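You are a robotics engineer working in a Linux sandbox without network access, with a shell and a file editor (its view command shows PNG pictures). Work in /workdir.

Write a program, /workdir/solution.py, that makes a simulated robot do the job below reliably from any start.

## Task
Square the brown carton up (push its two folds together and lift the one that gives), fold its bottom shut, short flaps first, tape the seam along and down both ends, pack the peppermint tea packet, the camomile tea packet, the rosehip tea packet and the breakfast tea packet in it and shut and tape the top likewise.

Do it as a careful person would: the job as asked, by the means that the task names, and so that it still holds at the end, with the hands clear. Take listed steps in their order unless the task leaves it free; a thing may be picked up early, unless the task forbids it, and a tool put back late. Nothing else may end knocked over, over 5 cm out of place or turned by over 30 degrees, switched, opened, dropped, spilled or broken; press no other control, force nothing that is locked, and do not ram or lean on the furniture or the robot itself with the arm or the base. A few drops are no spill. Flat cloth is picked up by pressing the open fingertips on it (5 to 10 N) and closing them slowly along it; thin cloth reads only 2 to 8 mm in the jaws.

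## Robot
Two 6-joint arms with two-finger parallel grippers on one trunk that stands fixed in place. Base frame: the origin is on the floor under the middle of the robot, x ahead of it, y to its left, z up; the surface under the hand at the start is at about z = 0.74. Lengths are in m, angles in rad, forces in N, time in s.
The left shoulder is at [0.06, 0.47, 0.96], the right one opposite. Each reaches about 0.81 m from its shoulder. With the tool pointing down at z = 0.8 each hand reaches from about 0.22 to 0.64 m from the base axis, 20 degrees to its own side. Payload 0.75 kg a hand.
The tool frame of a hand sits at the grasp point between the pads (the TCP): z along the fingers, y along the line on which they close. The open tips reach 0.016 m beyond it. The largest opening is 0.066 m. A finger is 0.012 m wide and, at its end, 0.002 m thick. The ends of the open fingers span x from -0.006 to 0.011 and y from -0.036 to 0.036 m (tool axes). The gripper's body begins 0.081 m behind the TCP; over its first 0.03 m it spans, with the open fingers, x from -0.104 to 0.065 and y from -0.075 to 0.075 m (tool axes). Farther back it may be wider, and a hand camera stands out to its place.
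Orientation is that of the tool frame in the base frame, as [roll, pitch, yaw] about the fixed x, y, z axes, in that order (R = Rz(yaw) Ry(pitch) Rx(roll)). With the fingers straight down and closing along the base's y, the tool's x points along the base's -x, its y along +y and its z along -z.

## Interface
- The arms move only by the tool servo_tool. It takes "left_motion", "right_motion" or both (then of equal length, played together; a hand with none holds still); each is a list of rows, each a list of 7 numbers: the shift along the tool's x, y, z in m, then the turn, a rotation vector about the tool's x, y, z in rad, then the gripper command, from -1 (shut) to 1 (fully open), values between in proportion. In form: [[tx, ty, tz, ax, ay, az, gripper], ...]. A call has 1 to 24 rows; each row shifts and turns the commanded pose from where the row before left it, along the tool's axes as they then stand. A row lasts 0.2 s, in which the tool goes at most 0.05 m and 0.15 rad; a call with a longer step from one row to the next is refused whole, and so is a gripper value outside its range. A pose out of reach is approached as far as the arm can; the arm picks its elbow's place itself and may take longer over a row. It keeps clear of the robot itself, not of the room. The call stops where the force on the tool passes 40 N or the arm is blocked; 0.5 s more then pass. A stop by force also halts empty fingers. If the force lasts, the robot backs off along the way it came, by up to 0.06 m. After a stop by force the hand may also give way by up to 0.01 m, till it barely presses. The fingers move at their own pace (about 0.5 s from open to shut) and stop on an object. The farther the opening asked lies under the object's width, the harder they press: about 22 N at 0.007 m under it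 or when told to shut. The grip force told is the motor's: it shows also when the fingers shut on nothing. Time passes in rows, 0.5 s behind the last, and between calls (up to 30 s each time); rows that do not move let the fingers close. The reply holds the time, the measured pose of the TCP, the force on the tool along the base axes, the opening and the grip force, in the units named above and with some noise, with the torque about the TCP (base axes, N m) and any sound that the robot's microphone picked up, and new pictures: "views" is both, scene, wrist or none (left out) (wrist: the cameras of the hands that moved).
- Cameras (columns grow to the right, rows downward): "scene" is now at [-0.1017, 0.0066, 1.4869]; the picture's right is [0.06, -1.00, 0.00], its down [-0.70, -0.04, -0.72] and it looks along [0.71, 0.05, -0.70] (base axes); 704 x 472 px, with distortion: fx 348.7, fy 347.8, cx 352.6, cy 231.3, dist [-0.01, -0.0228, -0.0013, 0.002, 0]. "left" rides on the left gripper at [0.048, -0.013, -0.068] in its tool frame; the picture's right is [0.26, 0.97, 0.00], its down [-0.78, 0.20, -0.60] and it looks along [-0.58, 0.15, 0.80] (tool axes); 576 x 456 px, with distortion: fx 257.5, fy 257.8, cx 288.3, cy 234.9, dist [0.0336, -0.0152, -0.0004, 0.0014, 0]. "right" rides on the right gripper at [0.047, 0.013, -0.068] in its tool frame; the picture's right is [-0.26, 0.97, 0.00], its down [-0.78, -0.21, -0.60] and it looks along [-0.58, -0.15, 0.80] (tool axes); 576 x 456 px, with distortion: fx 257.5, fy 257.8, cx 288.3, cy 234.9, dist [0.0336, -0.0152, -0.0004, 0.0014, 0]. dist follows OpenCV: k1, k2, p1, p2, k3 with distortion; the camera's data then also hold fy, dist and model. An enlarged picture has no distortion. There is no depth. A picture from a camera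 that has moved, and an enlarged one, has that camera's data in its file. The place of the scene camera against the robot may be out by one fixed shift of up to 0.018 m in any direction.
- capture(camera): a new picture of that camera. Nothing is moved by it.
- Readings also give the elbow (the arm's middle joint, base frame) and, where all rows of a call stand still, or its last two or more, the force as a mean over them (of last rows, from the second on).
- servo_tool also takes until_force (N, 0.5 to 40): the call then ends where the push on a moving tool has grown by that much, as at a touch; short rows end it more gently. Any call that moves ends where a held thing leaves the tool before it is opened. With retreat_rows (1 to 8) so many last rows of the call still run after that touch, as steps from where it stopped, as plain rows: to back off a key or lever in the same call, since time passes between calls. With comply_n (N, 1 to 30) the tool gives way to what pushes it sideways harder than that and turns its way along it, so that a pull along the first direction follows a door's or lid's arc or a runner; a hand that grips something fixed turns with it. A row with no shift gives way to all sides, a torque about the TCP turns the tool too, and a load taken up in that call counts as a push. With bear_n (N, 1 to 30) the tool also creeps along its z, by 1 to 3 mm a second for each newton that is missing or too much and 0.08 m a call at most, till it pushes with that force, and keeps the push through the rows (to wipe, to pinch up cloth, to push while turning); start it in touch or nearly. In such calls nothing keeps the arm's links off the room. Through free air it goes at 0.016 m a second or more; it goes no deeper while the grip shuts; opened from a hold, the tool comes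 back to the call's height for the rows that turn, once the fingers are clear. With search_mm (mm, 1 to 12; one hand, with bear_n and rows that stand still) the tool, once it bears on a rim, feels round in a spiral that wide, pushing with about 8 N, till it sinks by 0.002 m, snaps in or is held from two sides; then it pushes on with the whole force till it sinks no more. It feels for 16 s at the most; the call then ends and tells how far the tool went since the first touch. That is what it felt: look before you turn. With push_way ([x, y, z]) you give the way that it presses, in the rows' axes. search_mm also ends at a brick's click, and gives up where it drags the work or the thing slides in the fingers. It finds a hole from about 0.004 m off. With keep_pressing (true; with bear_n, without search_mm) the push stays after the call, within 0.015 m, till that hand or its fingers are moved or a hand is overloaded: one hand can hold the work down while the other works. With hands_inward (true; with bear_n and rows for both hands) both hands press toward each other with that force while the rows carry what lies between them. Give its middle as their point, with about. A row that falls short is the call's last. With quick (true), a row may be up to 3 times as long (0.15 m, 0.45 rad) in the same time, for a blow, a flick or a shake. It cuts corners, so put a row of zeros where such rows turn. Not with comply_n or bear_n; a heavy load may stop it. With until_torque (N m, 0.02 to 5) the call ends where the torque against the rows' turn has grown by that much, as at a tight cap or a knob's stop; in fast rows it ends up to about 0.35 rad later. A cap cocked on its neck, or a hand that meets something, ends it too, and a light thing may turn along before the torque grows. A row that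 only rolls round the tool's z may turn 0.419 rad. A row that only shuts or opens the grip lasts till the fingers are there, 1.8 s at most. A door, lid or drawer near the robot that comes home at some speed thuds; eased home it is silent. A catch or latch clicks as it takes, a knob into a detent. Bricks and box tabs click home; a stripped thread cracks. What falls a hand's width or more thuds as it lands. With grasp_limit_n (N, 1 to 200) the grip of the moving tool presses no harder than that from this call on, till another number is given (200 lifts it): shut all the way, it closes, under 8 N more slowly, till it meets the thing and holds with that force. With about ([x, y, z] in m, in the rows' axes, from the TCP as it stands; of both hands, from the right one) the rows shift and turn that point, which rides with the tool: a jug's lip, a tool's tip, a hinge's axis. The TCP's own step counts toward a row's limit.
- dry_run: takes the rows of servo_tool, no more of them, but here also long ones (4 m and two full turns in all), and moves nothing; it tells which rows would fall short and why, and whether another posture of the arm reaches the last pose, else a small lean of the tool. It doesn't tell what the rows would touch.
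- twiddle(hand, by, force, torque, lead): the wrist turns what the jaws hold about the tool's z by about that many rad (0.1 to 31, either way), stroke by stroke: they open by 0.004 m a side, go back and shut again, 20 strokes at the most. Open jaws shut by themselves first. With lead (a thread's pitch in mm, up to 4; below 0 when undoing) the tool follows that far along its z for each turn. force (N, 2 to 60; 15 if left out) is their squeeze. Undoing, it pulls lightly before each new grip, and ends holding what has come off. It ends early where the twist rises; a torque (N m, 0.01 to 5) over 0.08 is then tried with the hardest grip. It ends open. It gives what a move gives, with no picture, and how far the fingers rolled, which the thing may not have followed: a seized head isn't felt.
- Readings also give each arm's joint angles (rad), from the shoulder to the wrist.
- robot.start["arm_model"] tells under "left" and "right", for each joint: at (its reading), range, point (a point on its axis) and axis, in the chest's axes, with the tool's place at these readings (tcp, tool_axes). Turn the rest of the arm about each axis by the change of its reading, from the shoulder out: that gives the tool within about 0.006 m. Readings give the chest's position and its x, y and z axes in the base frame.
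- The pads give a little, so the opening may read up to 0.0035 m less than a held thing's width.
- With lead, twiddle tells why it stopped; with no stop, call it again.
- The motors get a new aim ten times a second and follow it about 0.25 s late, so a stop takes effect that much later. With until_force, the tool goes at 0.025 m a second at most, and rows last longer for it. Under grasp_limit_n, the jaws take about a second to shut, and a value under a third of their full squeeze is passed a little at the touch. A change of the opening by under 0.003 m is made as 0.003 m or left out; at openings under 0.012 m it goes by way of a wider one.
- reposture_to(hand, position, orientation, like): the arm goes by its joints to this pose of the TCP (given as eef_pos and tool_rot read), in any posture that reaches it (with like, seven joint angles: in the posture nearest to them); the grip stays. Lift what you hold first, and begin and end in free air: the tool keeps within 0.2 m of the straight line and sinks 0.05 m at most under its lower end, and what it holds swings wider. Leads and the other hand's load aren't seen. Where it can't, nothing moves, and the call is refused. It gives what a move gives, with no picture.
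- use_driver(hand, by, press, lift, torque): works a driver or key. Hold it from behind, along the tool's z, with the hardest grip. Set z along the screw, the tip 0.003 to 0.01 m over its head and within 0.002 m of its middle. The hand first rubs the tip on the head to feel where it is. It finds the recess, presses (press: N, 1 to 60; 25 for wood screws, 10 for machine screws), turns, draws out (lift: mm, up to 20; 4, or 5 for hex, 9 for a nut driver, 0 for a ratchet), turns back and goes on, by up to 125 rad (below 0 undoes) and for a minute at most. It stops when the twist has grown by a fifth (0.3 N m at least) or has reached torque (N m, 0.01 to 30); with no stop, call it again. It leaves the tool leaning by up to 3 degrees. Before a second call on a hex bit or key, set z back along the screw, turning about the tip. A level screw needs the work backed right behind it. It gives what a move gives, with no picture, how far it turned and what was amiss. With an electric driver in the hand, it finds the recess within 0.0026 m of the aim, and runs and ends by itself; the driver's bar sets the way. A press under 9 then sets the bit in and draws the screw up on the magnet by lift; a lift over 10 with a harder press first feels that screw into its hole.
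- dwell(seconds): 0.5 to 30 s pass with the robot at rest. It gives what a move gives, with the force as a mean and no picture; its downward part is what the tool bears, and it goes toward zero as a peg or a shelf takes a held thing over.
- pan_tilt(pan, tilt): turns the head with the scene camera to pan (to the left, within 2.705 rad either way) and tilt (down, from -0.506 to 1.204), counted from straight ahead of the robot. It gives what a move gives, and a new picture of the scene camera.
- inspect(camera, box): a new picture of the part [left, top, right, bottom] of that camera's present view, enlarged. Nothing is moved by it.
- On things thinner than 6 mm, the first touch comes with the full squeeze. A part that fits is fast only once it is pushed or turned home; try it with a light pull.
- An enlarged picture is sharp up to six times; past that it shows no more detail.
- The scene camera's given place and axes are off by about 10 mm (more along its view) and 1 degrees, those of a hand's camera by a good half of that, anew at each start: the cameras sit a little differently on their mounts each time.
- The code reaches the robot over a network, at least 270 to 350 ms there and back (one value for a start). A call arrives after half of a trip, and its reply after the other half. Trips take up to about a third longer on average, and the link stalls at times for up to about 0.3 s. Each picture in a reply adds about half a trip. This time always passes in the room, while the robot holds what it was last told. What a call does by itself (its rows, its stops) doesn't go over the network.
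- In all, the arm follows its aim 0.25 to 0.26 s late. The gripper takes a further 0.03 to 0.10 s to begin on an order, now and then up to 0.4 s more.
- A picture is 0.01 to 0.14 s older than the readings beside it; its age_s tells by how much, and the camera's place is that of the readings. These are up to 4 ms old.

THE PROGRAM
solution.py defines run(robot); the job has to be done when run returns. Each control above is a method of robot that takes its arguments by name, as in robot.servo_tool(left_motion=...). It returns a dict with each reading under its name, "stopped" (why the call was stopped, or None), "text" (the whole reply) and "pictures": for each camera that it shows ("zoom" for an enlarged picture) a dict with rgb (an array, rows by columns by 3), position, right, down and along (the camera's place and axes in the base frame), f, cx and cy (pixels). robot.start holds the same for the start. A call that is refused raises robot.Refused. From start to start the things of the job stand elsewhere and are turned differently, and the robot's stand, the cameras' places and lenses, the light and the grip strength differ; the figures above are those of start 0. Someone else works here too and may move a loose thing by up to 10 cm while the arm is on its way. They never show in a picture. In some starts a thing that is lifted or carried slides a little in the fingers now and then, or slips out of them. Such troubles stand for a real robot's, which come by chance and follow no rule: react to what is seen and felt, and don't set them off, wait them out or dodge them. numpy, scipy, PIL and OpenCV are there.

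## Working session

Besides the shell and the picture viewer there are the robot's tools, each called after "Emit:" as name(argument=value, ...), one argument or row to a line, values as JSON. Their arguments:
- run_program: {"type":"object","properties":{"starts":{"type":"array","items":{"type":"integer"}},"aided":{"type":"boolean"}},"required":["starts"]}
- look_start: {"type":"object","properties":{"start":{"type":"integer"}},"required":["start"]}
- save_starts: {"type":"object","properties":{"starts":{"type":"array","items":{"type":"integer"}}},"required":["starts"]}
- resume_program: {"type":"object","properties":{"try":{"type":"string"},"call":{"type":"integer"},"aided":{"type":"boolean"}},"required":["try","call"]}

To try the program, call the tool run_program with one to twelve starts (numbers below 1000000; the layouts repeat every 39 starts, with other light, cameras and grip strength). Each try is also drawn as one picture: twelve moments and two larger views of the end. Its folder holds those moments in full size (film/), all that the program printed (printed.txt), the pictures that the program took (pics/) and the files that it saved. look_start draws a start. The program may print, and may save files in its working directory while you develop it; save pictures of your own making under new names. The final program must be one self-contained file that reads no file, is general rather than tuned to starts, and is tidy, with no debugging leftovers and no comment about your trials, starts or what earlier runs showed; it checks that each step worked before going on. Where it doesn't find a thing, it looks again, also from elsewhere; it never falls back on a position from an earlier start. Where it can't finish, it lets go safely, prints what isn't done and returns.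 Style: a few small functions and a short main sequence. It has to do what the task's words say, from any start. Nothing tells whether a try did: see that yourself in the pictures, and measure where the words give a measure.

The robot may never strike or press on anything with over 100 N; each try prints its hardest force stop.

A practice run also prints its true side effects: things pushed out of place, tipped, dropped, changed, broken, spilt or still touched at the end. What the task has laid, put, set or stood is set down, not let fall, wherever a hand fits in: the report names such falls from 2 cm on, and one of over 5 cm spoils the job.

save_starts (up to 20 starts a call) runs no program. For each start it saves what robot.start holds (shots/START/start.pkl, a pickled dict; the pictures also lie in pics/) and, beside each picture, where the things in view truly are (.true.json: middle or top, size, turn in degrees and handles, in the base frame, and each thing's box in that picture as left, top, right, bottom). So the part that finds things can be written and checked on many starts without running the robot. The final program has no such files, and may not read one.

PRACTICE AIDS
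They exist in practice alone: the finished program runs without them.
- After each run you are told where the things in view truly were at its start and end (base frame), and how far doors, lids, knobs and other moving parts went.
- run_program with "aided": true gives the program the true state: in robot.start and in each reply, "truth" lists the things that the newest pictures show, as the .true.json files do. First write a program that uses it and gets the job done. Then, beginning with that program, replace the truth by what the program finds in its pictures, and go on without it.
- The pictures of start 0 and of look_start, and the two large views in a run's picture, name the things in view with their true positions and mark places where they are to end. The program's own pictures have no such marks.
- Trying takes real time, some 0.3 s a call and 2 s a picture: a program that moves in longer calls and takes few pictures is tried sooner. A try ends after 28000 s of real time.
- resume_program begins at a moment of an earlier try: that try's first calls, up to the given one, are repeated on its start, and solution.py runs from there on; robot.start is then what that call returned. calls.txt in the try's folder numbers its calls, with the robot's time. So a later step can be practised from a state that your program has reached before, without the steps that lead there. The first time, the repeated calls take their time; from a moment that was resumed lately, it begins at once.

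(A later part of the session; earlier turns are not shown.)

View /workdir/runs/070_start22/fit213_ok.jpg

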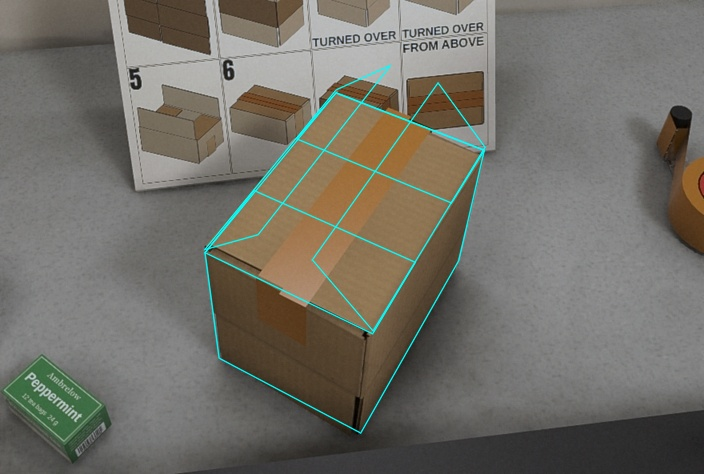

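```bash
cd /workdir && wc -l src/*.py dev/over.py && cat src/e_steps.py
```

```text
  230 src/a_base.py
  142 src/b_rig.py
  257 src/c_vision.py
  175 src/d_things.py
  636 src/e_steps.py
  142 dev/over.py
 1582 total
# ---------------------------------------------------------------- making room

FLAT = np.array([LENGTH + WIDTH, 0.124, 0.007])           # half sizes of the flat carton
BOX = np.array([LENGTH, WIDTH, UPRIGHT + 0.08 - TABLE])   # and of the open one, from the table up
HAND = np.array([*product((-0.02, 0.02), np.linspace(-0.075, 0.075, 7), (-0.088, -0.113)),        # rail
                 *product((-0.11, -0.085, -0.06), (-0.024, 0.024), (-0.109, -0.15)),              # camera mount
                 *product((0.063,), (-0.024, 0.024), (-0.085, -0.106)),                           # camera
                 *product((-0.02, 0.02), (-0.052, 0.052), (-0.045,))])                            # finger roots
FINGERS = np.array(list(product((-0.008, 0.008), (-0.032, 0.032), (0,))))
WIDE, PACKET_LOAD = opening(0.062), (0.3, np.zeros(3))


def survey(rig, bench):
    """Choose the places of work, clear of the table's edge and of the tape gun."""
    edge = next(x for x in np.arange(0.2, 0.4, 0.005) if bench.on_table((x, -0.1)) > 0 or x > 0.335)
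    bench.gun_home = bench.gun()
    x, gun = max(0.378, edge + 0.095), np.vstack(gun_shape(bench.gun_home))
    right_fold = max(-0.45, *(gun[:, 1] + np.where(np.abs(gun[:, 0] - x) < 0.08, 0.175, 0.07)))
    bench.flat_place = standing(max(x, 0.39), right_fold + LENGTH + 2 * WIDTH, -90)
    bench.station = standing(x, -0.12, -35)
    bench.packing_place = standing(x, 0.7 * (x - 0.385), 0)
    bench.depth = x + 0.16


def hand_fits(T, packets, others=()):
    return (all(gap(apply(T, FINGERS), P, PACKET) > 0.005 and gap(apply(T, HAND), P, PACKET) > 0.01 for P in packets)
            and all(gap(apply(T, HAND), *other) > 0.012 for other in (*others, (shift(-0.3), (0.49, 1, 0.835))))
            and apply(T, HAND)[:, 2].min() > TABLE + 0.015)


def packet_grips(P, leans=(0,), rolls=(0,), turns=(-1,), reaches=(0.027,)):
    """Hand poses on a packet; by default upright ones near either end, with the camera mount beyond that end."""
    return [P @ turn(Z, end) @ shift(-reach, 0, 0.004 - abs(roll) / 6000) @ turn(X, roll) @ pointing((0, 0, 0), lean(X, degrees), way * Y)
            for roll, degrees, reach, way, end in product(rolls, leans, reaches, turns, (0, 180))]


def raised(arm, T):
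    """A pose high enough to pass over the open carton, drawn in toward the shoulder."""
    return pose((*(0.85 * T[:2, 3] + 0.15 * arm.base[:2, 3]), 0.985), T[:3, :3])


def fetching(arm, bench, P, packets):
    """Ways to pick up a packet such that it can be lowered into the carton."""
    return [[Goal(shift(z=0.09) @ T, WIDE), Goal(T, SHUT), shift(z=0.06) @ T, raised(arm, T)]
            for T in packet_grips(P) if hand_fits(T, packets, [(bench.packing_place, BOX)])]


def outline_of(P):
    return apply(P, list(product(np.linspace(-1, 1, 5), (-1, 0, 1), (-1,))) * PACKET)


def lies_well(rig, bench, P, packets, zones, margin):
    return (all(gap(outline_of(P), *zone) > margin for zone in (*zones, (bench.packing_place, BOX + 0.01)))
            and rig.left.choose(fetching(rig.left, bench, P, packets)))


def free_spots(bench, packets, rightmost, leftmost):
    """Places on the table with room for a packet and the fingers, in an order that fills a row."""
    spots = product(np.arange(0.26, 0.6, 0.015), np.arange(rightmost, leftmost, 0.015), range(-180, 180, 45))
    for x, y, yaw in sorted(spots, key=lambda spot: spot[0] - 0.3 * spot[1] + 0.2 * abs(heading(spot[2])[0])):
        points = outline_of(standing(x, y, yaw, TABLE + PACKET[2]))
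        if (points[:, 0].max() < bench.depth and all(gap(points, other, PACKET) > 0.022 for other in packets)
                and min(map(bench.on_table, points)) > 0.012):
            yield standing(x, y, yaw, TABLE + PACKET[2])


def carrying(arm, bench, P, packets, spots):
    """A way to carry a packet to the first of the spots that suits the arm, if there is one."""
    up = shift(z=0.055)
    grips = [T for T in packet_grips(P, (0, 25, 42), (0, 12, -12, 24, -24), (1, -1), (0, 0.025))
             if hand_fits(T, packets, bench.obstacles) and arm.choose([[T @ shift(z=-0.1), T, up @ T]])][:8]
    for S in spots if grips else ():
        ends = [(T, S @ inv(P) @ T) for T in grips if apart(P, S)[1] < 170 and hand_fits(S @ inv(P) @ T, packets, bench.obstacles)]
        chosen = arm.choose([Goal(T @ shift(z=-0.1), WIDE), Goal(T, SHUT), up @ T, up @ E, shift(z=0.012) @ E,
                             Goal(E, WIDE), E @ shift(z=-0.1)] for T, E in ends)
        if chosen:
            return arm, chosen[0]
    return None


def grasp(rig, bench, name, arm, ways):
    """Shut the hand on a thing by one of the ways, if the thing has stayed in place, and return the rest of that way."""
    grip, *rest = rig.approach({arm: ways})[arm]
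    for T in (between(arm.goal, grip.pose, 0.72), grip.pose):
        bench.confirm(name)
        rig.go(arm, T, tolerance=0.01)
    bench.confirm(name)
    rig.go(arm, grip)
    require(rig.holds(arm), f"the {name} is not in the hand")
    return rest


def pick_up(rig, bench, name, arm, ways, load=PACKET_LOAD, widths=(0.034, 0.054)):
    """Lift a thing, and note a way back that lays it flat again even if it has come to hang from the fingers."""
    lifted, *rest = grasp(rig, bench, name, arm, ways)
    place = arm.goal[:3, 3]
    lever = (bench.seen[name].middle - place) * (1, 1, 0)
    arc = [pose(place + out * lever + up * Z, lifted.pose[:3, :3]) for out, up in ((2.5, 0.1), (2.5, 0.05), (1.3, 0.042), (0.4, 0.02))]
    arm.load, arm.ways_back = load, [[raised(arm, lifted.pose), *way] for way in (arc, [lifted])]
    rig.go(arm, lifted)
    require(widths[0] < rig.width(arm) < widths[1], f"the {name} does not sit in the hand")
    return rest


def make_room(rig, bench, zones=()):
    """Move aside the packets that lie in one of the zones or cannot be packed from where they lie.

    One that the left hand cannot get at is first brought nearer by the right hand."""
    packets = {name: bench.packet(name) for name in PACKETS if name not in bench.packed}
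    for name in 3 * sorted(packets, key=lambda name: -packets[name][1, 3]):
        P, others = packets[name], [packets[other] for other in packets if other != name]
        aside = (S for S in free_spots(bench, others, 0.1, 0.5) if lies_well(rig, bench, S, others, zones, 0.012))
        nearer = (S for S in free_spots(bench, others, P[1, 3] + 0.06, 0.11) if S[0, 3] > 0.33 and not bench.obstacles)
        plan = not lies_well(rig, bench, P, others, zones, 0.003) and (
            carrying(rig.left, bench, P, others, aside) or carrying(rig.right, bench, P, others, nearer))
        if plan:
            arm, way = plan
            rig.go(arm, *pick_up(rig, bench, name, arm, [way]))
            arm.load = EMPTY
            rig.rest(arm)
            bench.expect(name, way[-2].pose)
            packets[name] = bench.packet(name)


# ---------------------------------------------------------------- squaring the carton up

def apart(A, B):
    """The distance and the angle between two poses on the table."""
    return np.linalg.norm((A - B)[:2, 3]), abs(yaw_of(inv(A) @ B))


def dragging(arm, way, along, force):
    """Ways for a hand to press on the flat carton and take it through some poses."""
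    out = unit((apply(way[0], along * X) + apply(way[-1], along * X) - 2 * arm.base[:3, 3]) * (1, 1, 0))
    for degrees in (0, 22, 42):
        T = inv(way[0]) @ pointing(apply(way[0], (along, 0, 0.011)), lean(out, degrees), np.cross(Z, out))
        yield [Goal(shift(z=0.03) @ way[0] @ T @ shift(z=-0.06), SHUT), shift(z=0.008) @ way[0] @ T,
               *(Goal(F @ T, push=-force * Z) for F in way), shift(z=0.008) @ way[-1] @ T, shift(z=0.03) @ way[-1] @ T @ shift(z=-0.06)]


def lay_ready(rig, bench):
    """Slide the flat carton to where both hands get at its folds."""
    goal, middle = bench.flat_place, shift(WIDTH)
    zones = [(goal @ shift(-0.1), (0.065, FLAT[1], 0.1)), (goal @ shift(-0.1), (0.16, 0.04, 0.1)), (bench.station, BOX + 0.025)]
    for _ in range(5):
        flat, _ = bench.lying_carton(88, OPENINGS[:1])
        distance, skew = apart(flat @ middle, goal @ middle)
        turning = [between(flat @ middle, goal @ middle, part) @ inv(middle) for part in np.linspace(0, min(1, 50 / (skew + 1)), 4)]
        make_room(rig, bench, zones + [(F @ middle, FLAT + 0.012) for F in turning[1:]])
        if distance < 0.018 and skew < 7:
            return flat
        plans = {rig.left: list(dragging(rig.left, turning, -0.07, 6)), rig.right: list(dragging(rig.right, turning, 0.19, 6))}
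        if skew < 4 or not all(arm.choose(ways) for arm, ways in plans.items()):
            plans = {rig.right: dragging(rig.right, [flat, pose((goal @ middle - flat @ middle)[:3, 3]) @ flat], 0.08, 6)}
        paths = rig.approach(plans)
        bench.confirm("carton")
        rig.move(paths, tolerance=0.03)
        rig.rest(*paths)
    raise Trouble("the flat carton does not slide into place")


GAUGE = 0.0095   # the opening at which, with one fingertip on the table, the other meets the middle of the right fold


def at_fold(flat, side, way, angle=2.0, out=-0.0015, up=0.0):
    """A fingertip against the left (side 1) or right (side -1) fold of the lying carton, which is opened by an angle."""
    fold = shift(-LENGTH, 0, 0.001) if side > 0 else shift(LENGTH, 0, 0.002) @ turn(Y, -angle) @ shift(2 * WIDTH)
    return flat @ pointing(fold[:3, 3] + (-side * out, 0, up), lean(side * X, 40), way * Z) @ shift(y=-way * (side < 0) * GAUGE / 2)


def square_up(rig, bench):
    """Push the two folds together and lift the one that gives, so far over that the carton springs back square."""
    left, right = rig.arms
    flat, angle = bench.lying_carton()
    if angle < 20 and apart(flat, bench.flat_place)[0] > 0.03:
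        flat = lay_ready(rig, bench)
    flat = flat @ shift(0.008)
    arc = [(angle, 8), *((a, force) for a, force in ((12, 8), (13, 20), (32, 14), (45, 10), (60, 10), (72, 9), (84, 8)) if a > angle)]
    over = (110, 6), (124, 4), (137, 3)
    paths = rig.approach({arm: [[Goal(at_fold(flat, arm.side, way, angle, 0.03, 0.09), grip), *(at_fold(flat, arm.side, way, a) for a, _ in (*arc, *over))]
                                for way in (1, -1)] for arm, grip in ((left, SHUT), (right, opening(GAUGE)))})
    bench.confirm("carton")

    def at(arm, *place):
        return at_fold(flat, arm.side, np.sign(paths[arm][0].pose[2, 1]), *place)

    def lifting(angle, force):
        return Goal(at(right, angle), push=(flat @ turn(Y, -angle))[:3, :3] @ (-force, 0, min(angle / 40, 1.2)))

    def bracing(angle, force):
        return Goal(at(left), push=-lifting(angle, force).push * (1, 1, 0) - 3 * Z)

    rig.move({left: [at(left, 0, 0.018, 0.01), at(left, 0, 0.018, 0.001), bracing(angle, 5)],
              right: [at(right, angle, 0, 0.01), *2 * [Goal(at(right, angle), push=-3 * Z * (angle < 5))]]})
    for stage in arc:
        rig.move({left: [bracing(*stage)], right: [lifting(*stage)]}, tolerance=0.03)
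        slack = (rig.miss(right) - rig.miss(left)) @ unit((right.goal - left.goal)[:3, 3])
        require(slack > -0.014, "the finger has slipped off the fold")
        if slack > 0.009:
            rig.move({left: [bracing(angle, 8)], right: [lifting(angle, 8)]})
            raise Trouble("the fold does not give")
    rig.move({left: [at(left, 0, 0.015, 0.008), at(left, 0, 0.06, 0.1)], right: [lifting(90, 8), lifting(100, 8)]}, speed=0.08, tolerance=0.03)
    rig.rest(left)
    rig.go(right, *(lifting(*stage) for stage in over), tolerance=0.03)
    rig.go(right, *(lifting(a, 3) for a in (120, 100, 86)), at(right, 86, 0.02, 0.1))
    rig.rest(right)
    bench.expect("carton", shift(z=WIDTH) @ flat)
    require(bench.lying_carton()[1] > 70, "the carton has not stayed square")


def stand_up(rig, bench):
    """Take the squared carton by its upper wall, and stand it on its top flaps."""
    arm = rig.right
    flat, angle = bench.lying_carton()
    B, v = lying(flat, angle), flat[:3, 1]
    wall = apply(B, WIDTH * heading(angle) - 0.005 * Z)

    def ways():
        for way in (-1, 1):
            T, before = pointing(wall, v, way * Z), pointing(wall - 0.1 * v, lean(v, 68), way * Z)
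            E = shift(z=ON_FLAPS - TABLE) @ bench.station @ turn(Z, 180) @ inv(B) @ T
            yield [Goal(shift(z=0.1) @ before, opening(0.045)), before, Goal(T, SHUT), shift(z=0.088) @ T,
                   pointing(E[:3, 3] + (0.09, 0, 0.08), -Z, way * v), shift(z=0.06) @ E, shift(z=0.012) @ E,
                   Goal(E, opening(0.026)), shift(z=0.15) @ E]

    path = rig.approach({arm: ways()})
    rig.move(path, slice(1))
    bench.confirm("carton")
    rig.move(path, slice(1, 2))
    arm.load, arm.ways_back = (0.9, 0.04 * Z), []
    rig.move(path, slice(2, -3))
    require(rig.width(arm) > 0.001, "the carton is not in the hand")
    rig.move(path, slice(-3, None))
    arm.load = EMPTY
    rig.rest(arm)
    bench.expect("carton", shift(z=0.12) @ bench.station)
    bench.obstacles = [(bench.station, BOX)]


def bring_to(rig, bench, place, height):
    """Take the open carton by a long wall to a place, unless it stands there."""
    arm, goal = rig.right, shift(z=height - TABLE) @ place
    for _ in range(3):
        B, _ = bench.carton(height)
        if np.all(np.less(apart(B, goal), (0.016, 6))):
            return B
        grips = [pointing((0, -WIDTH, -0.009), -Z, way * Y) for way in (1, -1)]
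        path = rig.approach({arm: [[Goal(shift(z=0.15) @ B @ T, opening(0.03)), Goal(B @ T, SHUT), shift(z=0.01) @ B @ T,
                                    shift(z=0.01) @ goal @ T, Goal(shift(z=0.002) @ goal @ T, opening(0.026)), shift(z=0.15) @ goal @ T]
                                   for T in grips]})
        bench.confirm("carton")
        rig.move(path)
        rig.rest(arm)
        bench.expect("carton", shift(z=-0.03) @ goal)
    raise Trouble("the carton does not come to its place")


# ---------------------------------------------------------------- folding the flaps

SHORT_FORCE, LONG_FORCE = 2.6, 3.95   # N at the free edge that bend a flap


def hinge(B, side, along=0.0):
    """The frame on a flap's hinge, its x inward. The side is the direction of that wall from the middle, in degrees."""
    return B @ turn(Z, side + 180) @ (shift(-WIDTH, along, 0.004) if side % 180 else shift(-LENGTH, along))


def laid_over(degrees, way):
    """Shut fingers, leaning toward x, that lie on the origin with their flat side: a fingertip pressed hard digs into card."""
    return pointing((0, 0, 0), lean(X, degrees), way * Z) @ shift(0, way * 0.0095, 0.016)


def on_edge(H, skew, way, angle, force=0.0, up=0.0):
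    """Shut fingers laid over a flap's free edge, bearing mostly downward so that the carton neither slides nor tips."""
    sine, cosine = np.sin(np.radians(angle)), np.cos(np.radians(angle))
< truncated lines 284-340 >
...= bench.carton(height)
    first, second = hinge(B, 90, -0.085), hinge(B, 270, -0.05)

    def first_flap(skew, way):
        axes = on_edge(first, skew, way, 89).pose
        return (folding(first, skew, way, LONG_FORCE, flaps[1], 78) + releasing(first, skew, way)[:-1]
                + [on_face(first, axes, 0.05, *stage) for stage in ((20, 0, 0.03), (40, 0, 0.003), (55, 2.5), (75, 5), (90, 10), (90, 0, 0.026))]
                + [on_edge(first, skew, way, 89, up=0.024), on_edge(first, skew, way, 89, 11)])

    options = list(product((30, 42), (-1, 1)))
    if flaps[1] == 90:
        return rig.move(rig.approach({left: [[on_edge(first, *option, 89, up=0.07), *first_flap(*option)[-2:]] for option in options]}))
    if flaps[1] < 30:
        hold_short_flaps(rig, bench, B)
    path = rig.approach({left: [first_flap(*option) for option in options]})
    rig.move(path, slice(-11), tolerance=0.012)
    rig.move(path, slice(-11, -3), tolerance=0.012)
    if flaps[1] < 30:
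        rig.go(right, shift(z=0.12) @ right.goal, pose(0.15 * Z - 0.07 * B[:3, 1]) @ right.goal)
    rig.move(rig.approach({right: [folding(second, skew, way, LONG_FORCE, flaps[3], 89) + [on_edge(second, skew, way, 89, 11)]
                                   for skew in (0, 20, -20) for way in (-1, 1)]}), tolerance=0.019)
    rig.move(path, slice(-3, None), tolerance=0.012)
    rig.go(right, shift(z=0.015) @ right.goal, shift(z=0.04) @ right.goal @ shift(z=-0.1))
    rig.rest(right)


# ---------------------------------------------------------------- taping

GUN_WEIGHT, GUN_MIDDLE = 4.4, np.array([0.0265, 0, 0])

# The roller's way up one end, along the seam and round to the other end, where tilting the gun at last brings the blade on.
# Each row: place along and above, tilt, twist in the grip, push ahead and down.
FIRST_END = ((-0.14, 0, -8), (-0.137, -0.06, -8), (-0.1245, -0.06, -6), (-0.1245, -0.06, -4, 5, 4.5, 0),
             (-0.1245, -0.045, -4, 5, 4.5, -1), (-0.1245, -0.009, -4, 5, 4.5, -1), (-0.13, -0.005, -3, 2), (-0.13, 0.028, 0, 1))
ONTO_SEAM = (-0.094, 0.028, 5), (-0.094, 0.012, 5, 0, 0, 6), (-0.03, 0.012, 10, 0, 1.5, 7)
ALONG_SEAM = (0.101, 0.012, 25, 0, 1.5, 7), (0.101, 0.024, 30), (0.145, 0.026, 60), (0.145, -0.025, 60)
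CUT = (0.1245, -0.055, 33, -4, -2, 0), (0.15, -0.03, 35), (0.15, 0.04, 20), (0, 0.07, 0)


def on_last_end(above, force):
    return 0.1245, above, 60, -1.3 * force, -force, force / 2


def rolling(B, along, above, tilt, twist=0, ahead=0, down=0):
    swerve = 0.007 * (along > LENGTH)   # leaning on the last end, the gun gives way sideways by so much
    seam = B @ shift(0, swerve, 0.006) @ turn(Z, 180)
    T = seam @ pose((along, 0, above), np.c_[-Z, -X, Y]) @ turn(Z, tilt) @ turned_about(apply(inv(ROLLER), PINCH), Z, -twist)
    return Goal(T, push=ahead * seam[:3, 0] - down * Z)


def roll(rig, B, *rows):
    """Lead the roller on, and tell whether tape was heard to rip off the roll."""
    rips = rig.rips
    rig.go(rig.right, *(rolling(B, *row) for row in rows), speed=0.03, tolerance=0.025)
    return rig.rips > rips


def on_handle(degrees, along=-0.034, depth=0.022, way=-1):
    return pointing((along, HANDLE[1, 3], -depth), lean(X, degrees), way * Y)


def hovers(T):
    """Poses above a grip on the gun, the later ones with the nose higher."""
    return [shift(z=0.09) @ T @ turn(Y, degrees) for degrees in (10, 20, 30, 0)]


def handy_place(arm, G):
    """The nearest place where the hand can take the gun from behind."""
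    for ahead, yaw in product((0, 0.03, 0.05, 0.07, 0.09, 0.11, -0.03), (0, 11, -11, 18, -18)):
        place = shift(ahead) @ G @ turn(Z, yaw)
        grips = [shift(-0.008 * (ahead > 0)) @ place @ turn(Z, error) @ on_handle(38) for error in ((-6, 0, 6) if ahead or yaw else (-3, 3))]
        if all(hand_fits(T, ()) and arm.choose([above, T] for above in hovers(T)) for T in grips):
            return place
    raise Trouble("the tape gun is out of reach")


def slide_gun(rig, bench, start, end):
    arm, up = rig.right, shift(z=0.08)
    ways = [[Goal(up @ start @ T, opening(0.043)), Goal(start @ T, SHUT), Goal(end @ T, push=1.5 * Z), Goal(end @ T, opening(0.043)), up @ end @ T]
            for T in (on_handle(degrees, -0.04, 0.016, 1) for degrees in (10, 30))]
    rig.go(arm, *grasp(rig, bench, "tape gun", arm, ways), tolerance=0.02)
    rig.rest(arm)
    bench.expect("tape gun", end)


def take_gun(rig, bench):
    arm, G = rig.right, bench.gun()
    for _ in range(3):
        if not np.allclose(handy_place(arm, G), G):
            slide_gun(rig, bench, G, handy_place(arm, G))
            G = bench.gun()
    bench.gun_place, T = G, G @ on_handle(38)
    held = inv(on_handle(49, -0.038, 0.019))
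    pick_up(rig, bench, "tape gun", arm, [[Goal(above, opening(0.043)), Goal(T, SHUT), above] for above in hovers(T)],
            (GUN_WEIGHT, apply(held, GUN_MIDDLE)), (0.018, 0.026))
    arm.frame, arm.load = TIPS @ held @ ROLLER, (GUN_WEIGHT, apply(inv(ROLLER), GUN_MIDDLE))


def put_gun_back(rig, bench):
    """Slide the gun to where it lay at first, if it has left that place."""
    for _ in range(3):
        G = bench.gun()
        if np.all(np.less(apart(G, bench.gun_home), (0.025, 20))):
            return
        slide_gun(rig, bench, G, bench.gun_home)
    raise Trouble("the tape gun does not come back to its place")


def return_gun(rig, bench):
    arm, level = rig.right, bench.gun_place @ ROLLER @ inv(rig.right.frame) @ TIPS
    arm.frame, arm.load = TIPS, (GUN_WEIGHT, apply(inv(level) @ bench.gun_place, GUN_MIDDLE))
    T = shift(z=-0.002) @ level @ turn(Y, -9)
    rig.move(rig.approach({arm: [[above, shift(z=0.006) @ T] for above in hovers(T)]}), tolerance=0.025)
    arm.load = EMPTY
    rig.go(arm, Goal(T, opening(0.043)), tolerance=0.025)
    rig.go(arm, arm.choose([T, above] for above in hovers(T))[0][-1])
    rig.rest(arm)


def begin_strip(rig, bench, height, holding):
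    """While the left hand holds the flaps, tape the far end and enough of the seam to keep them shut."""
    arm = rig.right
    rig.go(rig.left, holding)
    B, _ = bench.carton(height)
    take_gun(rig, bench)
    way = [rolling(B, *row) for row in (*FIRST_END, *ONTO_SEAM, *ALONG_SEAM, on_last_end(-0.06, 6), *CUT)]
    rig.approach({arm: [[shift(-0.03, -0.15, 0.02) @ way[0].pose, *way]]})
    roller = rig.where(arm)
    arm.frame = arm.frame @ inv(roller) @ bench.held_gun(roller @ inv(ROLLER)) @ ROLLER
    bench.confirm("carton")
    require(roll(rig, B, *FIRST_END) and roll(rig, B, *ONTO_SEAM), "the tape does not run off the roll")
    return B


def tape(rig, bench, height):
    """Roll a strip on. Once it holds the flaps, the left hand makes way and steadies the carton."""
    left, right = rig.arms
    B = persist(rig, [right], begin_strip, rig, bench, height, Goal(left.goal, push=left.push))
    pins = [hinge(B, 90, -0.035) @ turn(Z, skew) @ laid_over(76, np.sign(left.goal[2, 1])) for skew in (30, 45)]
    pinning = left.onward([shift(z=0.02) @ left.goal, shift(z=0.02) @ T, Goal(T, push=-12 * Z),
                           shift(-0.01, 0.01, 0.02) @ T, shift(-0.04, 0.07, 0.1) @ T] for T in pins)
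    rig.go(left, *pinning[:3])
    roll(rig, B, *ALONG_SEAM)
    force = 1 + next((force for force in (2, 3, 4) if roll(rig, B, on_last_end(-0.025, force))), 4.5)
    roll(rig, B, on_last_end(-0.03, force), on_last_end(-0.06, force), *CUT)
    rig.go(right, shift(-0.03, -0.15, 0.02) @ right.goal)
    rig.go(left, *pinning[3:])
    rig.rest(left)
    return_gun(rig, bench)


def is_taped(rig, bench, height):
    """Look at the seam and the near end with the head, and at the far end with the right hand."""
    B, _ = bench.carton(height)
    near, far = ([(end * LENGTH, 0, -down) for down in (0.012, 0.028, 0.044)] for end in (-1, 1))
    seam, view = [(along, 0, 0.006) for along in np.linspace(-0.102, 0.102, 12)], bench.zoom(B[:3, 3], 0.23)
    if not (shows_tape(view, B, seam, 0.085) and shows_tape(view, B, near, 0.22)):
        return False
    rig.approach({rig.right: [[Goal(B @ pointing(far[1], (-0.6, across, -0.55), -X) @ shift(z=-0.13), OPEN)] for across in (0.6, 0.9)]})
    view = bench.hand(rig.right)
    rig.rest(rig.right)
    return shows_tape(view, B, far, 0.22)


# ---------------------------------------------------------------- turning over and packing

def clasping(side, way, C, roll, slope, out, force=0.0, up=0.0):
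    """Fingertips against a long wall, the left ones shut so that both right ones bear. C lies on the axis through the hands."""
    T = shift(0, side * (WIDTH + 0.002 + out), up) @ turn(X, side * slope) @ turn(Y, roll) @ pointing((0, 0, 0), -side * Y, way * X)
    return Goal(C @ T, SHUT if side > 0 else opening(0.06), -side * force * C[:3, 1])


def turning_over(side, way, start, end, roll):
    high, above = (pose((*C[:2, 3], 0.945), C[:3, :3]) for C in (start, end))
    stages = [(start, 0, 10, 0.03, 0, 0.15), (start, 0, 35, 0.02), (start, 0, 35, 0.003), (start, 0, 35, 0.003, 6), (high, 0, 25, 0.002, 6),
              *((above, part, 0, 0, 6) for part in np.linspace(0, roll, 5)), (above, roll, 25, 0.002, 6),
              (end, roll, 35, 0.003, 6), (end, roll, 35, 0.003), (end, roll, 35, 0.03), (end, roll, 35, 0.06, 0, 0.14)]
    return [clasping(side, way, *stage) for stage in stages]


def turn_over(rig, bench):
    """Clasp the carton between both hands and turn it onto its taped bottom."""
    B, _ = bench.carton(ON_FLAPS)
    for along, roll in product((0, 0.025, 0.05, 0.072), (180, -180)):
        start, end = B @ shift(-along, 0, -0.076), bench.packing_place @ shift(along, 0, 0.082)
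        plans = {arm: [turning_over(arm.side, way, start, end, roll) for way in (1, -1)] for arm in rig.arms}
        if all(arm.choose(ways) for arm, ways in plans.items()):
            break
    paths = rig.approach(plans)
    bench.confirm("carton")
    rig.move(paths, slice(3))
    rig.move(paths, slice(3, -4), speed=0.08)
    rig.move(paths, slice(-4, None))
    rig.rest()
    bench.expect("carton", shift(z=0.09) @ bench.packing_place)
    bench.obstacles = [(bench.packing_place, BOX)]


# Along the carton, for each packet: where it is lowered, how far it pushes the earlier ones, and where it is let go.
SLOTS = (0.026, 0.026, 0.026), (-0.033, 0.038, -0.036), (0.022, -0.039, -0.036), (0.022, 0.022, 0.022)


def in_carton(B, along, height):
    return B @ shift(along, -0.035, height - UPRIGHT) @ turn(Y, -250 * along) @ pointing((0, 0, 0), lean(-Y, 22), X)


def over_carton(B):
    return B @ pointing((0, -0.01, 0.14), lean(-Y, 10), X)


def put_in(rig, bench, name, B, taken):
    """Lower a packet into the carton, as far from the taken places as its slot allows, and push the earlier ones aside with it."""
    arm, (enter, push, leave) = rig.left, SLOTS[len(bench.packed)]
    enter = max(enter + 0.003 * np.array(sorted(range(-4, 5), key=abs)), key=lambda x: np.abs(x - np.array(taken)).min(initial=0.034))
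    make_room(rig, bench)
    others = [bench.last_packet(other) for other in PACKETS if other not in (name, *bench.packed)]
    rig.go(arm, *pick_up(rig, bench, name, arm, fetching(arm, bench, bench.last_packet(name), others)))
    path = rig.approach({arm: [[in_carton(B, enter, height) for height in (0.99, 0.85, 0.803)]]})
    require(rig.holds(arm), f"the {name} has slipped out")
    bench.confirm("carton")
    rig.move(path, slice(1), tolerance=0.012)
    rig.move(path, slice(1, None), tolerance=0.014)
    level = rig.where(arm)[2, 3] + 0.002
    rig.go(arm, *(in_carton(B, along, level) for along in (enter, push, leave)), Goal(in_carton(B, leave, level - 0.012), opening(0.057)))
    arm.load = EMPTY
    rig.go(arm, in_carton(B, leave, 0.85), in_carton(B, leave, 0.93), over_carton(B))


def pack(rig, bench, name):
    """Put a packet into the carton, unless it shows there already."""
    arm, B = rig.left, bring_to(rig, bench, bench.packing_place, UPRIGHT)
    rig.approach({arm: [[Goal(over_carton(B), WIDE)]]})
    view = bench.hand(arm)
    if len(packed_along(view, B, name)) < 6:
        rig.rest(arm)
        put_in(rig, bench, name, B, packed_along(view, B, *PACKETS))
        require(len(packed_along(bench.hand(arm), B, name)) >= 6, f"the {name} does not show in the carton")
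    rig.rest(arm)
    bench.packed.append(name)


# ---------------------------------------------------------------- the job

def set_down(rig, arm):
    """Lower what a hand holds, over the place that it came from, till it stands."""
    if arm.ways_back:
        with suppress(Trouble):
            rig.go(arm, *arm.onward([shift(z=up) @ arm.goal] for up in (0.18, 0.1, 0.05, 0)), tolerance=1)
            rig.move(rig.approach({arm: arm.ways_back}), tolerance=1)
    while rig.miss(arm)[2] < 0.008 and arm.goal[2, 3] > TABLE + 0.01:
        rig.go(arm, shift(z=-0.01) @ arm.goal, tolerance=1)


def let_go(rig, arms):
    """Set down what the hands carry, and draw them back."""
    for arm in arms[::-1]:
        arm.frame = TIPS
        with suppress(Trouble):
            if arm.load[0] and rig.holds(arm):
                set_down(rig, arm)
        arm.load, arm.ways_back = EMPTY, []
        with suppress(Trouble):
            if not np.allclose(arm.joints, REST, atol=0.1):
                rig.go(arm, Goal(arm.goal, opening(rig.width(arm) + 0.018) if rig.holds(arm) else None), tolerance=1)
                rig.go(arm, *arm.onward([shift(z=up) @ arm.goal @ shift(z=up - 0.13)] for up in (0.02, 0.07, 0.13)), tolerance=1)
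    rig.reset(*arms)


def persist(rig, arms, step, *arguments):
    """Try a step up to four times."""
    for tries_left in (3, 2, 1, 0):
        try:
            return step(*arguments)
        except Trouble as trouble:
            print(f"{step.__name__.replace('_', ' ')}: {trouble}")
            let_go(rig, arms)
            if not tries_left:
                raise


def seal(rig, bench, height):
    if not is_taped(rig, bench, height):
        shut(rig, bench, height)
        tape(rig, bench, height)
        require(is_taped(rig, bench, height), "the tape does not cover the seam and both ends")


STEPS = [("square the carton up", [(calibrate,), (survey,), (lay_ready,), (square_up,), (stand_up,)]),
         ("shut and tape the bottom", [(bend_short_flap, ON_FLAPS, 0), (bend_short_flap, ON_FLAPS, 180), (seal, ON_FLAPS)]),
         ("pack the tea", [(make_room,), (turn_over,), *((pack, name) for name in PACKETS)]),
         ("shut and tape the top", [(bend_short_flap, UPRIGHT, 0), (bend_short_flap, UPRIGHT, 180), (seal, UPRIGHT)]),
         ("put the tape gun back", [(put_gun_back,)])]


def run(robot):
    rig = Rig(robot)
    bench = Bench(rig)
    for k, (_, steps) in enumerate(STEPS):
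        try:
            for step, *arguments in steps:
                persist(rig, rig.arms, step, rig, bench, *arguments)
        except Trouble as trouble:
            print(f"Not done: {'; '.join(what for what, _ in STEPS[k:])} ({trouble}).")
            return
    print("The carton is packed and taped.")
```

```bash
cd /workdir && cat dev/over.py; cat tools/dev.sh tools/m.sh tools/s.sh tools/t.sh
```

```text
# ---- development only
import pickle, os, sys, time, builtins, traceback
_LOG=open('log.txt','a'); D=dict(n=0,T={},new={},step='',k=0)
def log(*a): _LOG.write(' '.join(map(str,a))+'\n'); _LOG.flush()
def print(*a): log('PRINT',*a); builtins.print(*a)
np.set_printoptions(precision=3,suppress=True,linewidth=200)
def mm(v): return ','.join(f'{x*1000:.0f}' for x in v)
def pz(T): return f'{mm(T[:2,3])},{yaw_of(T):.0f}'
def line():
    return '/'.join(f'{f.lineno}' for f in traceback.extract_stack() if f.filename==Rig.go.__code__.co_filename and survey.__code__.co_firstlineno<f.lineno<log.__code__.co_firstlineno and f.name not in('persist','run','seal'))
_call=Rig.call
def call(s,control,**k):
    D['n']+=1; real=s.robot
    class Spy:
        Refused=real.Refused
        def __getattr__(_,c):
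            def f(**k):
                r=getattr(real,c)(**k)
                if r.get('truth'): D['new']={t['name']:t for t in r['truth']}; D['T'].update(D['new'])
                extra=[l for l in r['text'].split('\n') if l and not l.startswith(('t:','left_','right_','chest','head','left joints','right joints'))]
                if extra and c in('servo_tool','reposture_to') and k.get('views','none')=='none': log(f"   [{D['n']}] >>",[e[:200] for e in extra])
                return r
            return f
    s.robot=Spy()
    try: return _call(s,control,**k)
    finally: s.robot=real
Rig.call=call
def boxtruth():
    c=D['new'].get('brown carton')
    return (f"box {mm(c['centre'])},{c.get('yaw')},t{c.get('tilt')} " if c else '')+' '.join(''.join(w[0] for w in n.split()[2:4])+f"{t['now']:.0f}" for n,t in sorted(D['new'].items()) if 'now' in t and abs(t['now'])>1.5)
_move=Rig.move
FINE=(); ROWS=1
def move(s,paths,*a,**k):
    n=len(next(iter(paths.values()))[a[0] if a else slice(None)])
    if D['k'] in FINE and n>1:
        for i in range(n): move(s,{x:list(g)[a[0] if a else slice(None)][i:i+1] for x,g in paths.items()},**(k if i==n-1 else dict(k,tolerance=1)))
        return
    if ROWS and k.get('speed')==.03 and k.get('tolerance')==.025:
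        out=[]
        for g in paths[s.right]:
            r=s.rips; _move(s,{s.right:[g]},speed=.03,tolerance=1); out.append(roller(s)+'R'*(s.rips-r))
        log('ROLL',*out)
        paths={s.right:paths[s.right][-1:]}
    try: return _move(s,paths,*a,**k)
    finally:
        b=boxtruth(); log(f"[{D['n']}] L{line()}",*[f"{x.name[0]}:{mm(s.where(x)[:3,3])} e={mm(s.miss(x))} w={s.width(x)*1000:.0f} F={mm(np.array(s.reply[x.name+'_contact_force'])/1000)}" for x in paths],'' if b==D.get('b') else '| '+b); D['b']=b
Rig.move=move
_sweep=Rig.sweep
def sweep(s,post,*a,**k):
    cross=[x.name for x,q in post.items() if q[4]*x.joints[4]<0]
    try: return _sweep(s,post,*a,**k)
    finally:
        for x,q in post.items():
            d=s.readings(x)+x.offsets-q
            if np.abs(d).max()>.06: log(f"[{D['n']}] L{line()} SWEEP {x.name} cross={x.name in cross} dq={d} to {q}")
Rig.sweep=sweep
def spy(name,true):
    old=getattr(Bench,name)
    def f(s,*a):
        r=old(s,*a); T=r[0] if isinstance(r,tuple) else r; t=D['new'].get(true(*a)) if true else None
        log(f"[{D['n']}] see {name} {a if name=='packet' else ''} {pz(T)} {r[1] if isinstance(r,tuple) else ''}",f"true {mm(t['centre'][:2])},{t.get('yaw')}" if t else '',boxtruth() if 'carton' in name else '')
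        return r
    setattr(Bench,name,f)
spy('lying_carton',None); spy('carton',None); spy('packet',lambda n:n+' packet'); spy('gun',lambda:'red tape gun')
_hg=Bench.held_gun
def hg(s,e):
    W=_hg(s,e); v=to_six(inv(e)@W); t=D['new'].get('red tape gun')
    log(f"[{D['n']}] held gun",mm(v[:3]),np.degrees(v[3:]).round(1),t and ('true c',mm(apply(inv(W),t['centre'])),'h',mm(apply(inv(W),t['handles'][0])-(-.0935,-.0165,0)))); return W
Bench.held_gun=hg
_seek=Bench.seek
_sight=View.sight
def sight(s,mask,shape,*search):
    fit=s.fit(mask,shape,*search); s.fit=lambda *a:fit; ok='bad'
    try: r=_sight(s,mask,shape,*search); ok='ok'; return r
    finally:
        del s.fit; im=np.clip(s.rgb*128,0,255).astype(np.uint8).copy(); solids=shape(fit[0],*fit[1]); ins=s.outline(solids)>0; m=mask>0
        for P in solids: cv2.polylines(im,[cv2.convexHull((s.pixels(P)*16).astype(np.int32))],True,(0,255,255),1,cv2.LINE_AA,4)
        cv2.imwrite(f"fit{D['n']:03d}_{ok}.jpg",im[...,::-1])
        if ok=='bad' and ins.any(): log(f"[{D['n']}] BAD sight {fit} in={m[ins].mean():.2f} plain={(s.plain&~m)[ins].mean():.2f} ring={m[grown(ins,8)&~grown(ins,3)].mean():.2f} edge={ins.sum()-ins[1:-1,1:-1].sum()}")
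View.sight=sight
def confirm(s,name,old=Bench.confirm):
    z=s.zoom
    def zoom(*a):
        v=z(*a); t=s.seen[name]; c=v.coloured('any')&(v.value>.35); q=v.share(v.plain,t.marks),v.share(c,t.margin),v.share(c,t.marks)
        if max(q[:2])>.03: log(f"[{D['n']}] confirm {name[:3]}",*(f'{x*100:.0f}' for x in q))
        return v
    s.zoom=zoom
    try: return old(s,name)
    finally: del s.zoom
Bench.confirm=confirm
_persist=persist
class Done(BaseException): pass
def persist(rig,arms,step,*a):
    if sys._getframe(1).f_code.co_name!='run': return _persist(rig,arms,step,*a)
    bench=a[1]; D['k']+=1
    if RESUME:
        st=pickle.load(open(f'/workdir/runs/{RESUME[0]}/st{RESUME[1]}.pkl','rb'))
        if D['k']<st['k']: return
        if D['k']==st['k']:
            D['n']=RESUME[1]; bench.__dict__.update(st['bench']); bench.seen={k:Sighting(*(*v,v[-1])[:5]) for k,v in bench.seen.items()}
            for arm,d in zip(rig.arms,st['arms']): arm.__dict__.update(d)
    pickle.dump(dict(k=D['k'],arms=[x.__dict__ for x in rig.arms],bench={**{k:v for k,v in bench.__dict__.items() if k!='rig'},'seen':{k:tuple(v) for k,v in bench.seen.items()}}),open(f"st{D['n']}.pkl",'wb'))
    log(f"=== {D['k']} {step.__name__} {a[2:]} call {D['n']} t={rig.reply['t']}")
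    if D['k']==UPTO: raise Done
    def once(*a):
        try: return step(*a)
        except Trouble:
            log('TROUBLE at',[f.lineno for f in traceback.extract_tb(sys.exc_info()[2])]); D['bad']=D.get('bad',0)+1
            if D['bad']>MAXBAD: bench.zoom(np.array([.4,-.1,.8]),.45); log(repr(sys.exc_info()[1])); raise Done
            raise
    once.__name__=step.__name__
    return _persist(rig,arms,once,*a)
_run=run
def run(robot):
    if RESUME: robot.start['pictures']=pickle.load(open('/workdir/shots/0/start.pkl','rb'))['pictures']
    try: _run(robot)
    except Done: pass
    except Exception: log(traceback.format_exc()); raise
    log('END',D['n'])
_hand=Bench.hand
def hand(s,arm): D['v']=_hand(s,arm); return D['v']
Bench.hand=hand
def si(s,name,B,old=Bench.shows_inside):
    r=old(s,name,B); v=D['v']; m=v.outline([block(shift(z=TABLE+0.04-UPRIGHT)@B,(LENGTH,WIDTH,0))])>0
    log(f"[{D['n']}] inside {name} {r}",*(f'{c[0]}{v.coloured(c)[m].mean()*100:.1f}' for c in PACKETS.values())); return r
Bench.shows_inside=si
def shows_tape(view,B,places,old=shows_tape):
    px=view.pixels(apply(B,np.array(places)[:,None]+np.outer((-0.01,0.01,-0.046,0.046),Y))); c=cv2.remap(cv2.blur(view.rgb[...,0]-view.rgb[...,1],(7,7)),px.astype(np.float32),None,1); q=c[:,:2].sum(1)/(c[:,2:].sum(1)+1e-9)
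    log('tape diffs' if len(q)>3 else 'far tape',*(f'{v:.1f}' for v in (*sorted(q[:-3])[:1],*q[-3:]))); return old(view,B,places)
def truegun(rig):
    t=D['new'].get('red tape gun'); W=rig.where(rig.right)@inv(ROLLER)
    c,h=np.array(t['centre']),np.array(t['handles'][0]); a=W[:3,:3]@unit((.0935,.0165,0)); b=unit(c-h)
    return pose(c,Rotation.from_rotvec(np.cross(a,b)).as_matrix()@W[:3,:3])
def truebox():
    c=D['T']['brown carton']; m=np.array(c['centre'])-.076*heading((c['yaw']+90)%180); return standing(m[0],m[1],(c['yaw']+90)%180-90,ON_FLAPS if c['centre'][2]>.83 else UPRIGHT)
def roller(rig):
    if 'red tape gun' not in D['new']: return '?'
    P=inv(truebox())@truegun(rig)@ROLLER; return f"({mm(P[:3,3])} t{np.degrees(np.arctan2(P[0,0],-P[2,0])):.0f} w{rig.width(rig.right)*1000:.1f})"
def mark(rig,bench,k):
    pickle.dump(dict(k=k,arms=[x.__dict__ for x in rig.arms],bench={**{k:v for k,v in bench.__dict__.items() if k!='rig'},'seen':{k:tuple(v) for k,v in bench.seen.items()}}),open(f"st{D['n']}.pkl",'wb')); log('MARK',D['n'])
#!/bin/bash
# dev.sh [UPTO] [MAXBAD] [try call]
cd /workdir; cat src/*.py dev/over.py $X > solution.py
r=None; [ -n "$3" ] && r="('$3',$4)"
echo "UPTO,MAXBAD,RESUME=${1:-0},${2:-0},$r" >> solution.py; echo "FINE=[$FINE]" >> solution.py; python3 -m py_compile solution.py && echo built
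#!/bin/bash
# only layouts with findings, at most ~2500 chars; full output in /tmp/mock.txt
cd /workdir; python3 tools/mock2.py "$@" > /tmp/mock.txt 2>&1
python3 - <<'P'
import re
t=open('/tmp/mock.txt').read(); out=''
for b in re.split(r'\n(?=\d+ t=)',t):
    l=b.strip().split('\n')
    if len(l)>1: out+=l[0].split()[0]+': '+' '.join(x.strip() for x in l[1:]).replace("the work is out of an arm's reach",'reach')[:400]+'\n'
print(out[:2500])
P
#!/bin/bash
# s.sh [runno] : one-line summary per start + unusual lines
cd /workdir; date +%T; n=${1:-$(ls runs | cut -d_ -f1 | sort -n | tail -1)}
for d in runs/${n}_*; do echo "## $d $(grep '^===' $d/log.txt | tail -1)"; grep -E 'BAD|SWEEP|TROUBLE|Trouble|PRINT|Error|>>' $d/log.txt | grep -vE "heard: (rip|snap|, )*'\]" | cut -c1-${W:-150} | tail -${N:-6}; done
#!/bin/bash
# t.sh [lines] : tail the logs of the last run(s)
cd /workdir; date +%T; n=${2:-$(ls runs | cut -d_ -f1 | sort -n | tail -1)}; for d in runs/${n}_*; do echo "## $d"; tail -${1:-25} $d/log.txt | cut -c1-${W:-170}; done
```

```bash
cd /workdir && sed -n 280,345p src/e_steps.py
```

```text
def on_face(H, axes, radius, angle, force=0.0, up=0.0):
    """Fingertips on the outer face of a flap."""
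    return Goal(pose(apply(H @ turn(Y, angle), (-0.003, 0, radius)) + up * Z, axes[:3, :3]), push=-force * Z)


def folding(H, skew, way, force, start, end):
    return ([on_edge(H, skew, way, start, up=up) for up in (0.07, 0.01)]
            + [on_edge(H, skew, way, angle, force) for angle in (start, *(a for a in (10, 20, 35, 55, 72) if start < a < end), end)])


def releasing(H, skew, way):
    return [on_edge(H, skew, way, angle, up=up) for angle, up in ((60, 0), (42, 0.003), (28, 0.03), (28, 0.08))]


def bend_short_flap(rig, bench, height, side):
    """Bend a short flap in, so that it springs back only halfway."""
    arm, B = rig.left if side else rig.right, bring_to(rig, bench, bench.station, height)
    options = [(hinge(B, side, skew / 1000), skew, way) for skew in ((0, -20) if side else (-25, -35)) for way in (1, -1)]
    path = rig.approach({arm: [folding(*option, SHORT_FORCE, 0, 78) + releasing(*option) for option in options]})
    bench.confirm("carton")
    rig.move(path, slice(-4))
    rig.move(path, slice(-4, None))
    rig.rest(arm)


def hold_short_flaps(rig, bench, B):
    """Press both short flaps level, and wedge the open right hand between their edges."""
    left, right = rig.arms
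    far, near = hinge(B, 0, 0.035), hinge(B, 180)
    stages = (20, 0, 0.08), (20, 0, 0.03), (35, 0, 0.002), (55, 0.4, 0), (75, 0.9, 0), (90, 1, 0), (98, 1, 0)

    def with_one_finger(way):
        goals = [on_face(far, B @ pointing(Z, -Z, way * X), 0.068, angle, 2.9 * share, up) for angle, share, up in stages]
        return [Goal(goal.pose @ shift(y=-0.034 * way), OPEN, goal.push) for goal in goals]

    def with_both(way):
        return [on_face(near, B @ pointing(Z, lean(X, 55), way * Z), 0.045, min(angle, 94), 4.4 * share, up)._replace(grip=SHUT)
                for angle, share, up in stages]

    paths = rig.approach({right: map(with_one_finger, (-1, 1)), left: map(with_both, (1, -1))})
    bench.confirm("carton")
    rig.move(paths, tolerance=0.012)
    wedge = pose(apply(B, (0, -0.035, -0.01)), right.goal[:3, :3])
    rig.go(right, Goal(wedge, push=-3 * B[:3, 0] - 3 * Z), Goal(wedge, push=-4 * Z), speed=0.03)
    rig.go(left, shift(z=0.015) @ left.goal, shift(z=0.06) @ left.goal @ shift(z=-0.13))


def shut(rig, bench, height):
    """Fold the long flaps onto the short ones, which must stay level meanwhile, and leave the left hand holding them."""
    left, right = rig.arms
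    B, flaps = bench.carton(height)
    first, second = hinge(B, 90, -0.085), hinge(B, 270, -0.05)

    def first_flap(skew, way):
        axes = on_edge(first, skew, way, 89).pose
        return (folding(first, skew, way, LONG_FORCE, flaps[1], 78) + releasing(first, skew, way)[:-1]
                + [on_face(first, axes, 0.05, *stage) for stage in ((20, 0, 0.03), (40, 0, 0.003), (55, 2.5), (75, 5), (90, 10), (90, 0, 0.026))]
                + [on_edge(first, skew, way, 89, up=0.024), on_edge(first, skew, way, 89, 11)])

    options = list(product((30, 42), (-1, 1)))
    if flaps[1] == 90:
        return rig.move(rig.approach({left: [[on_edge(first, *option, 89, up=0.07), *first_flap(*option)[-2:]] for option in options]}))
    if flaps[1] < 30:
        hold_short_flaps(rig, bench, B)
```

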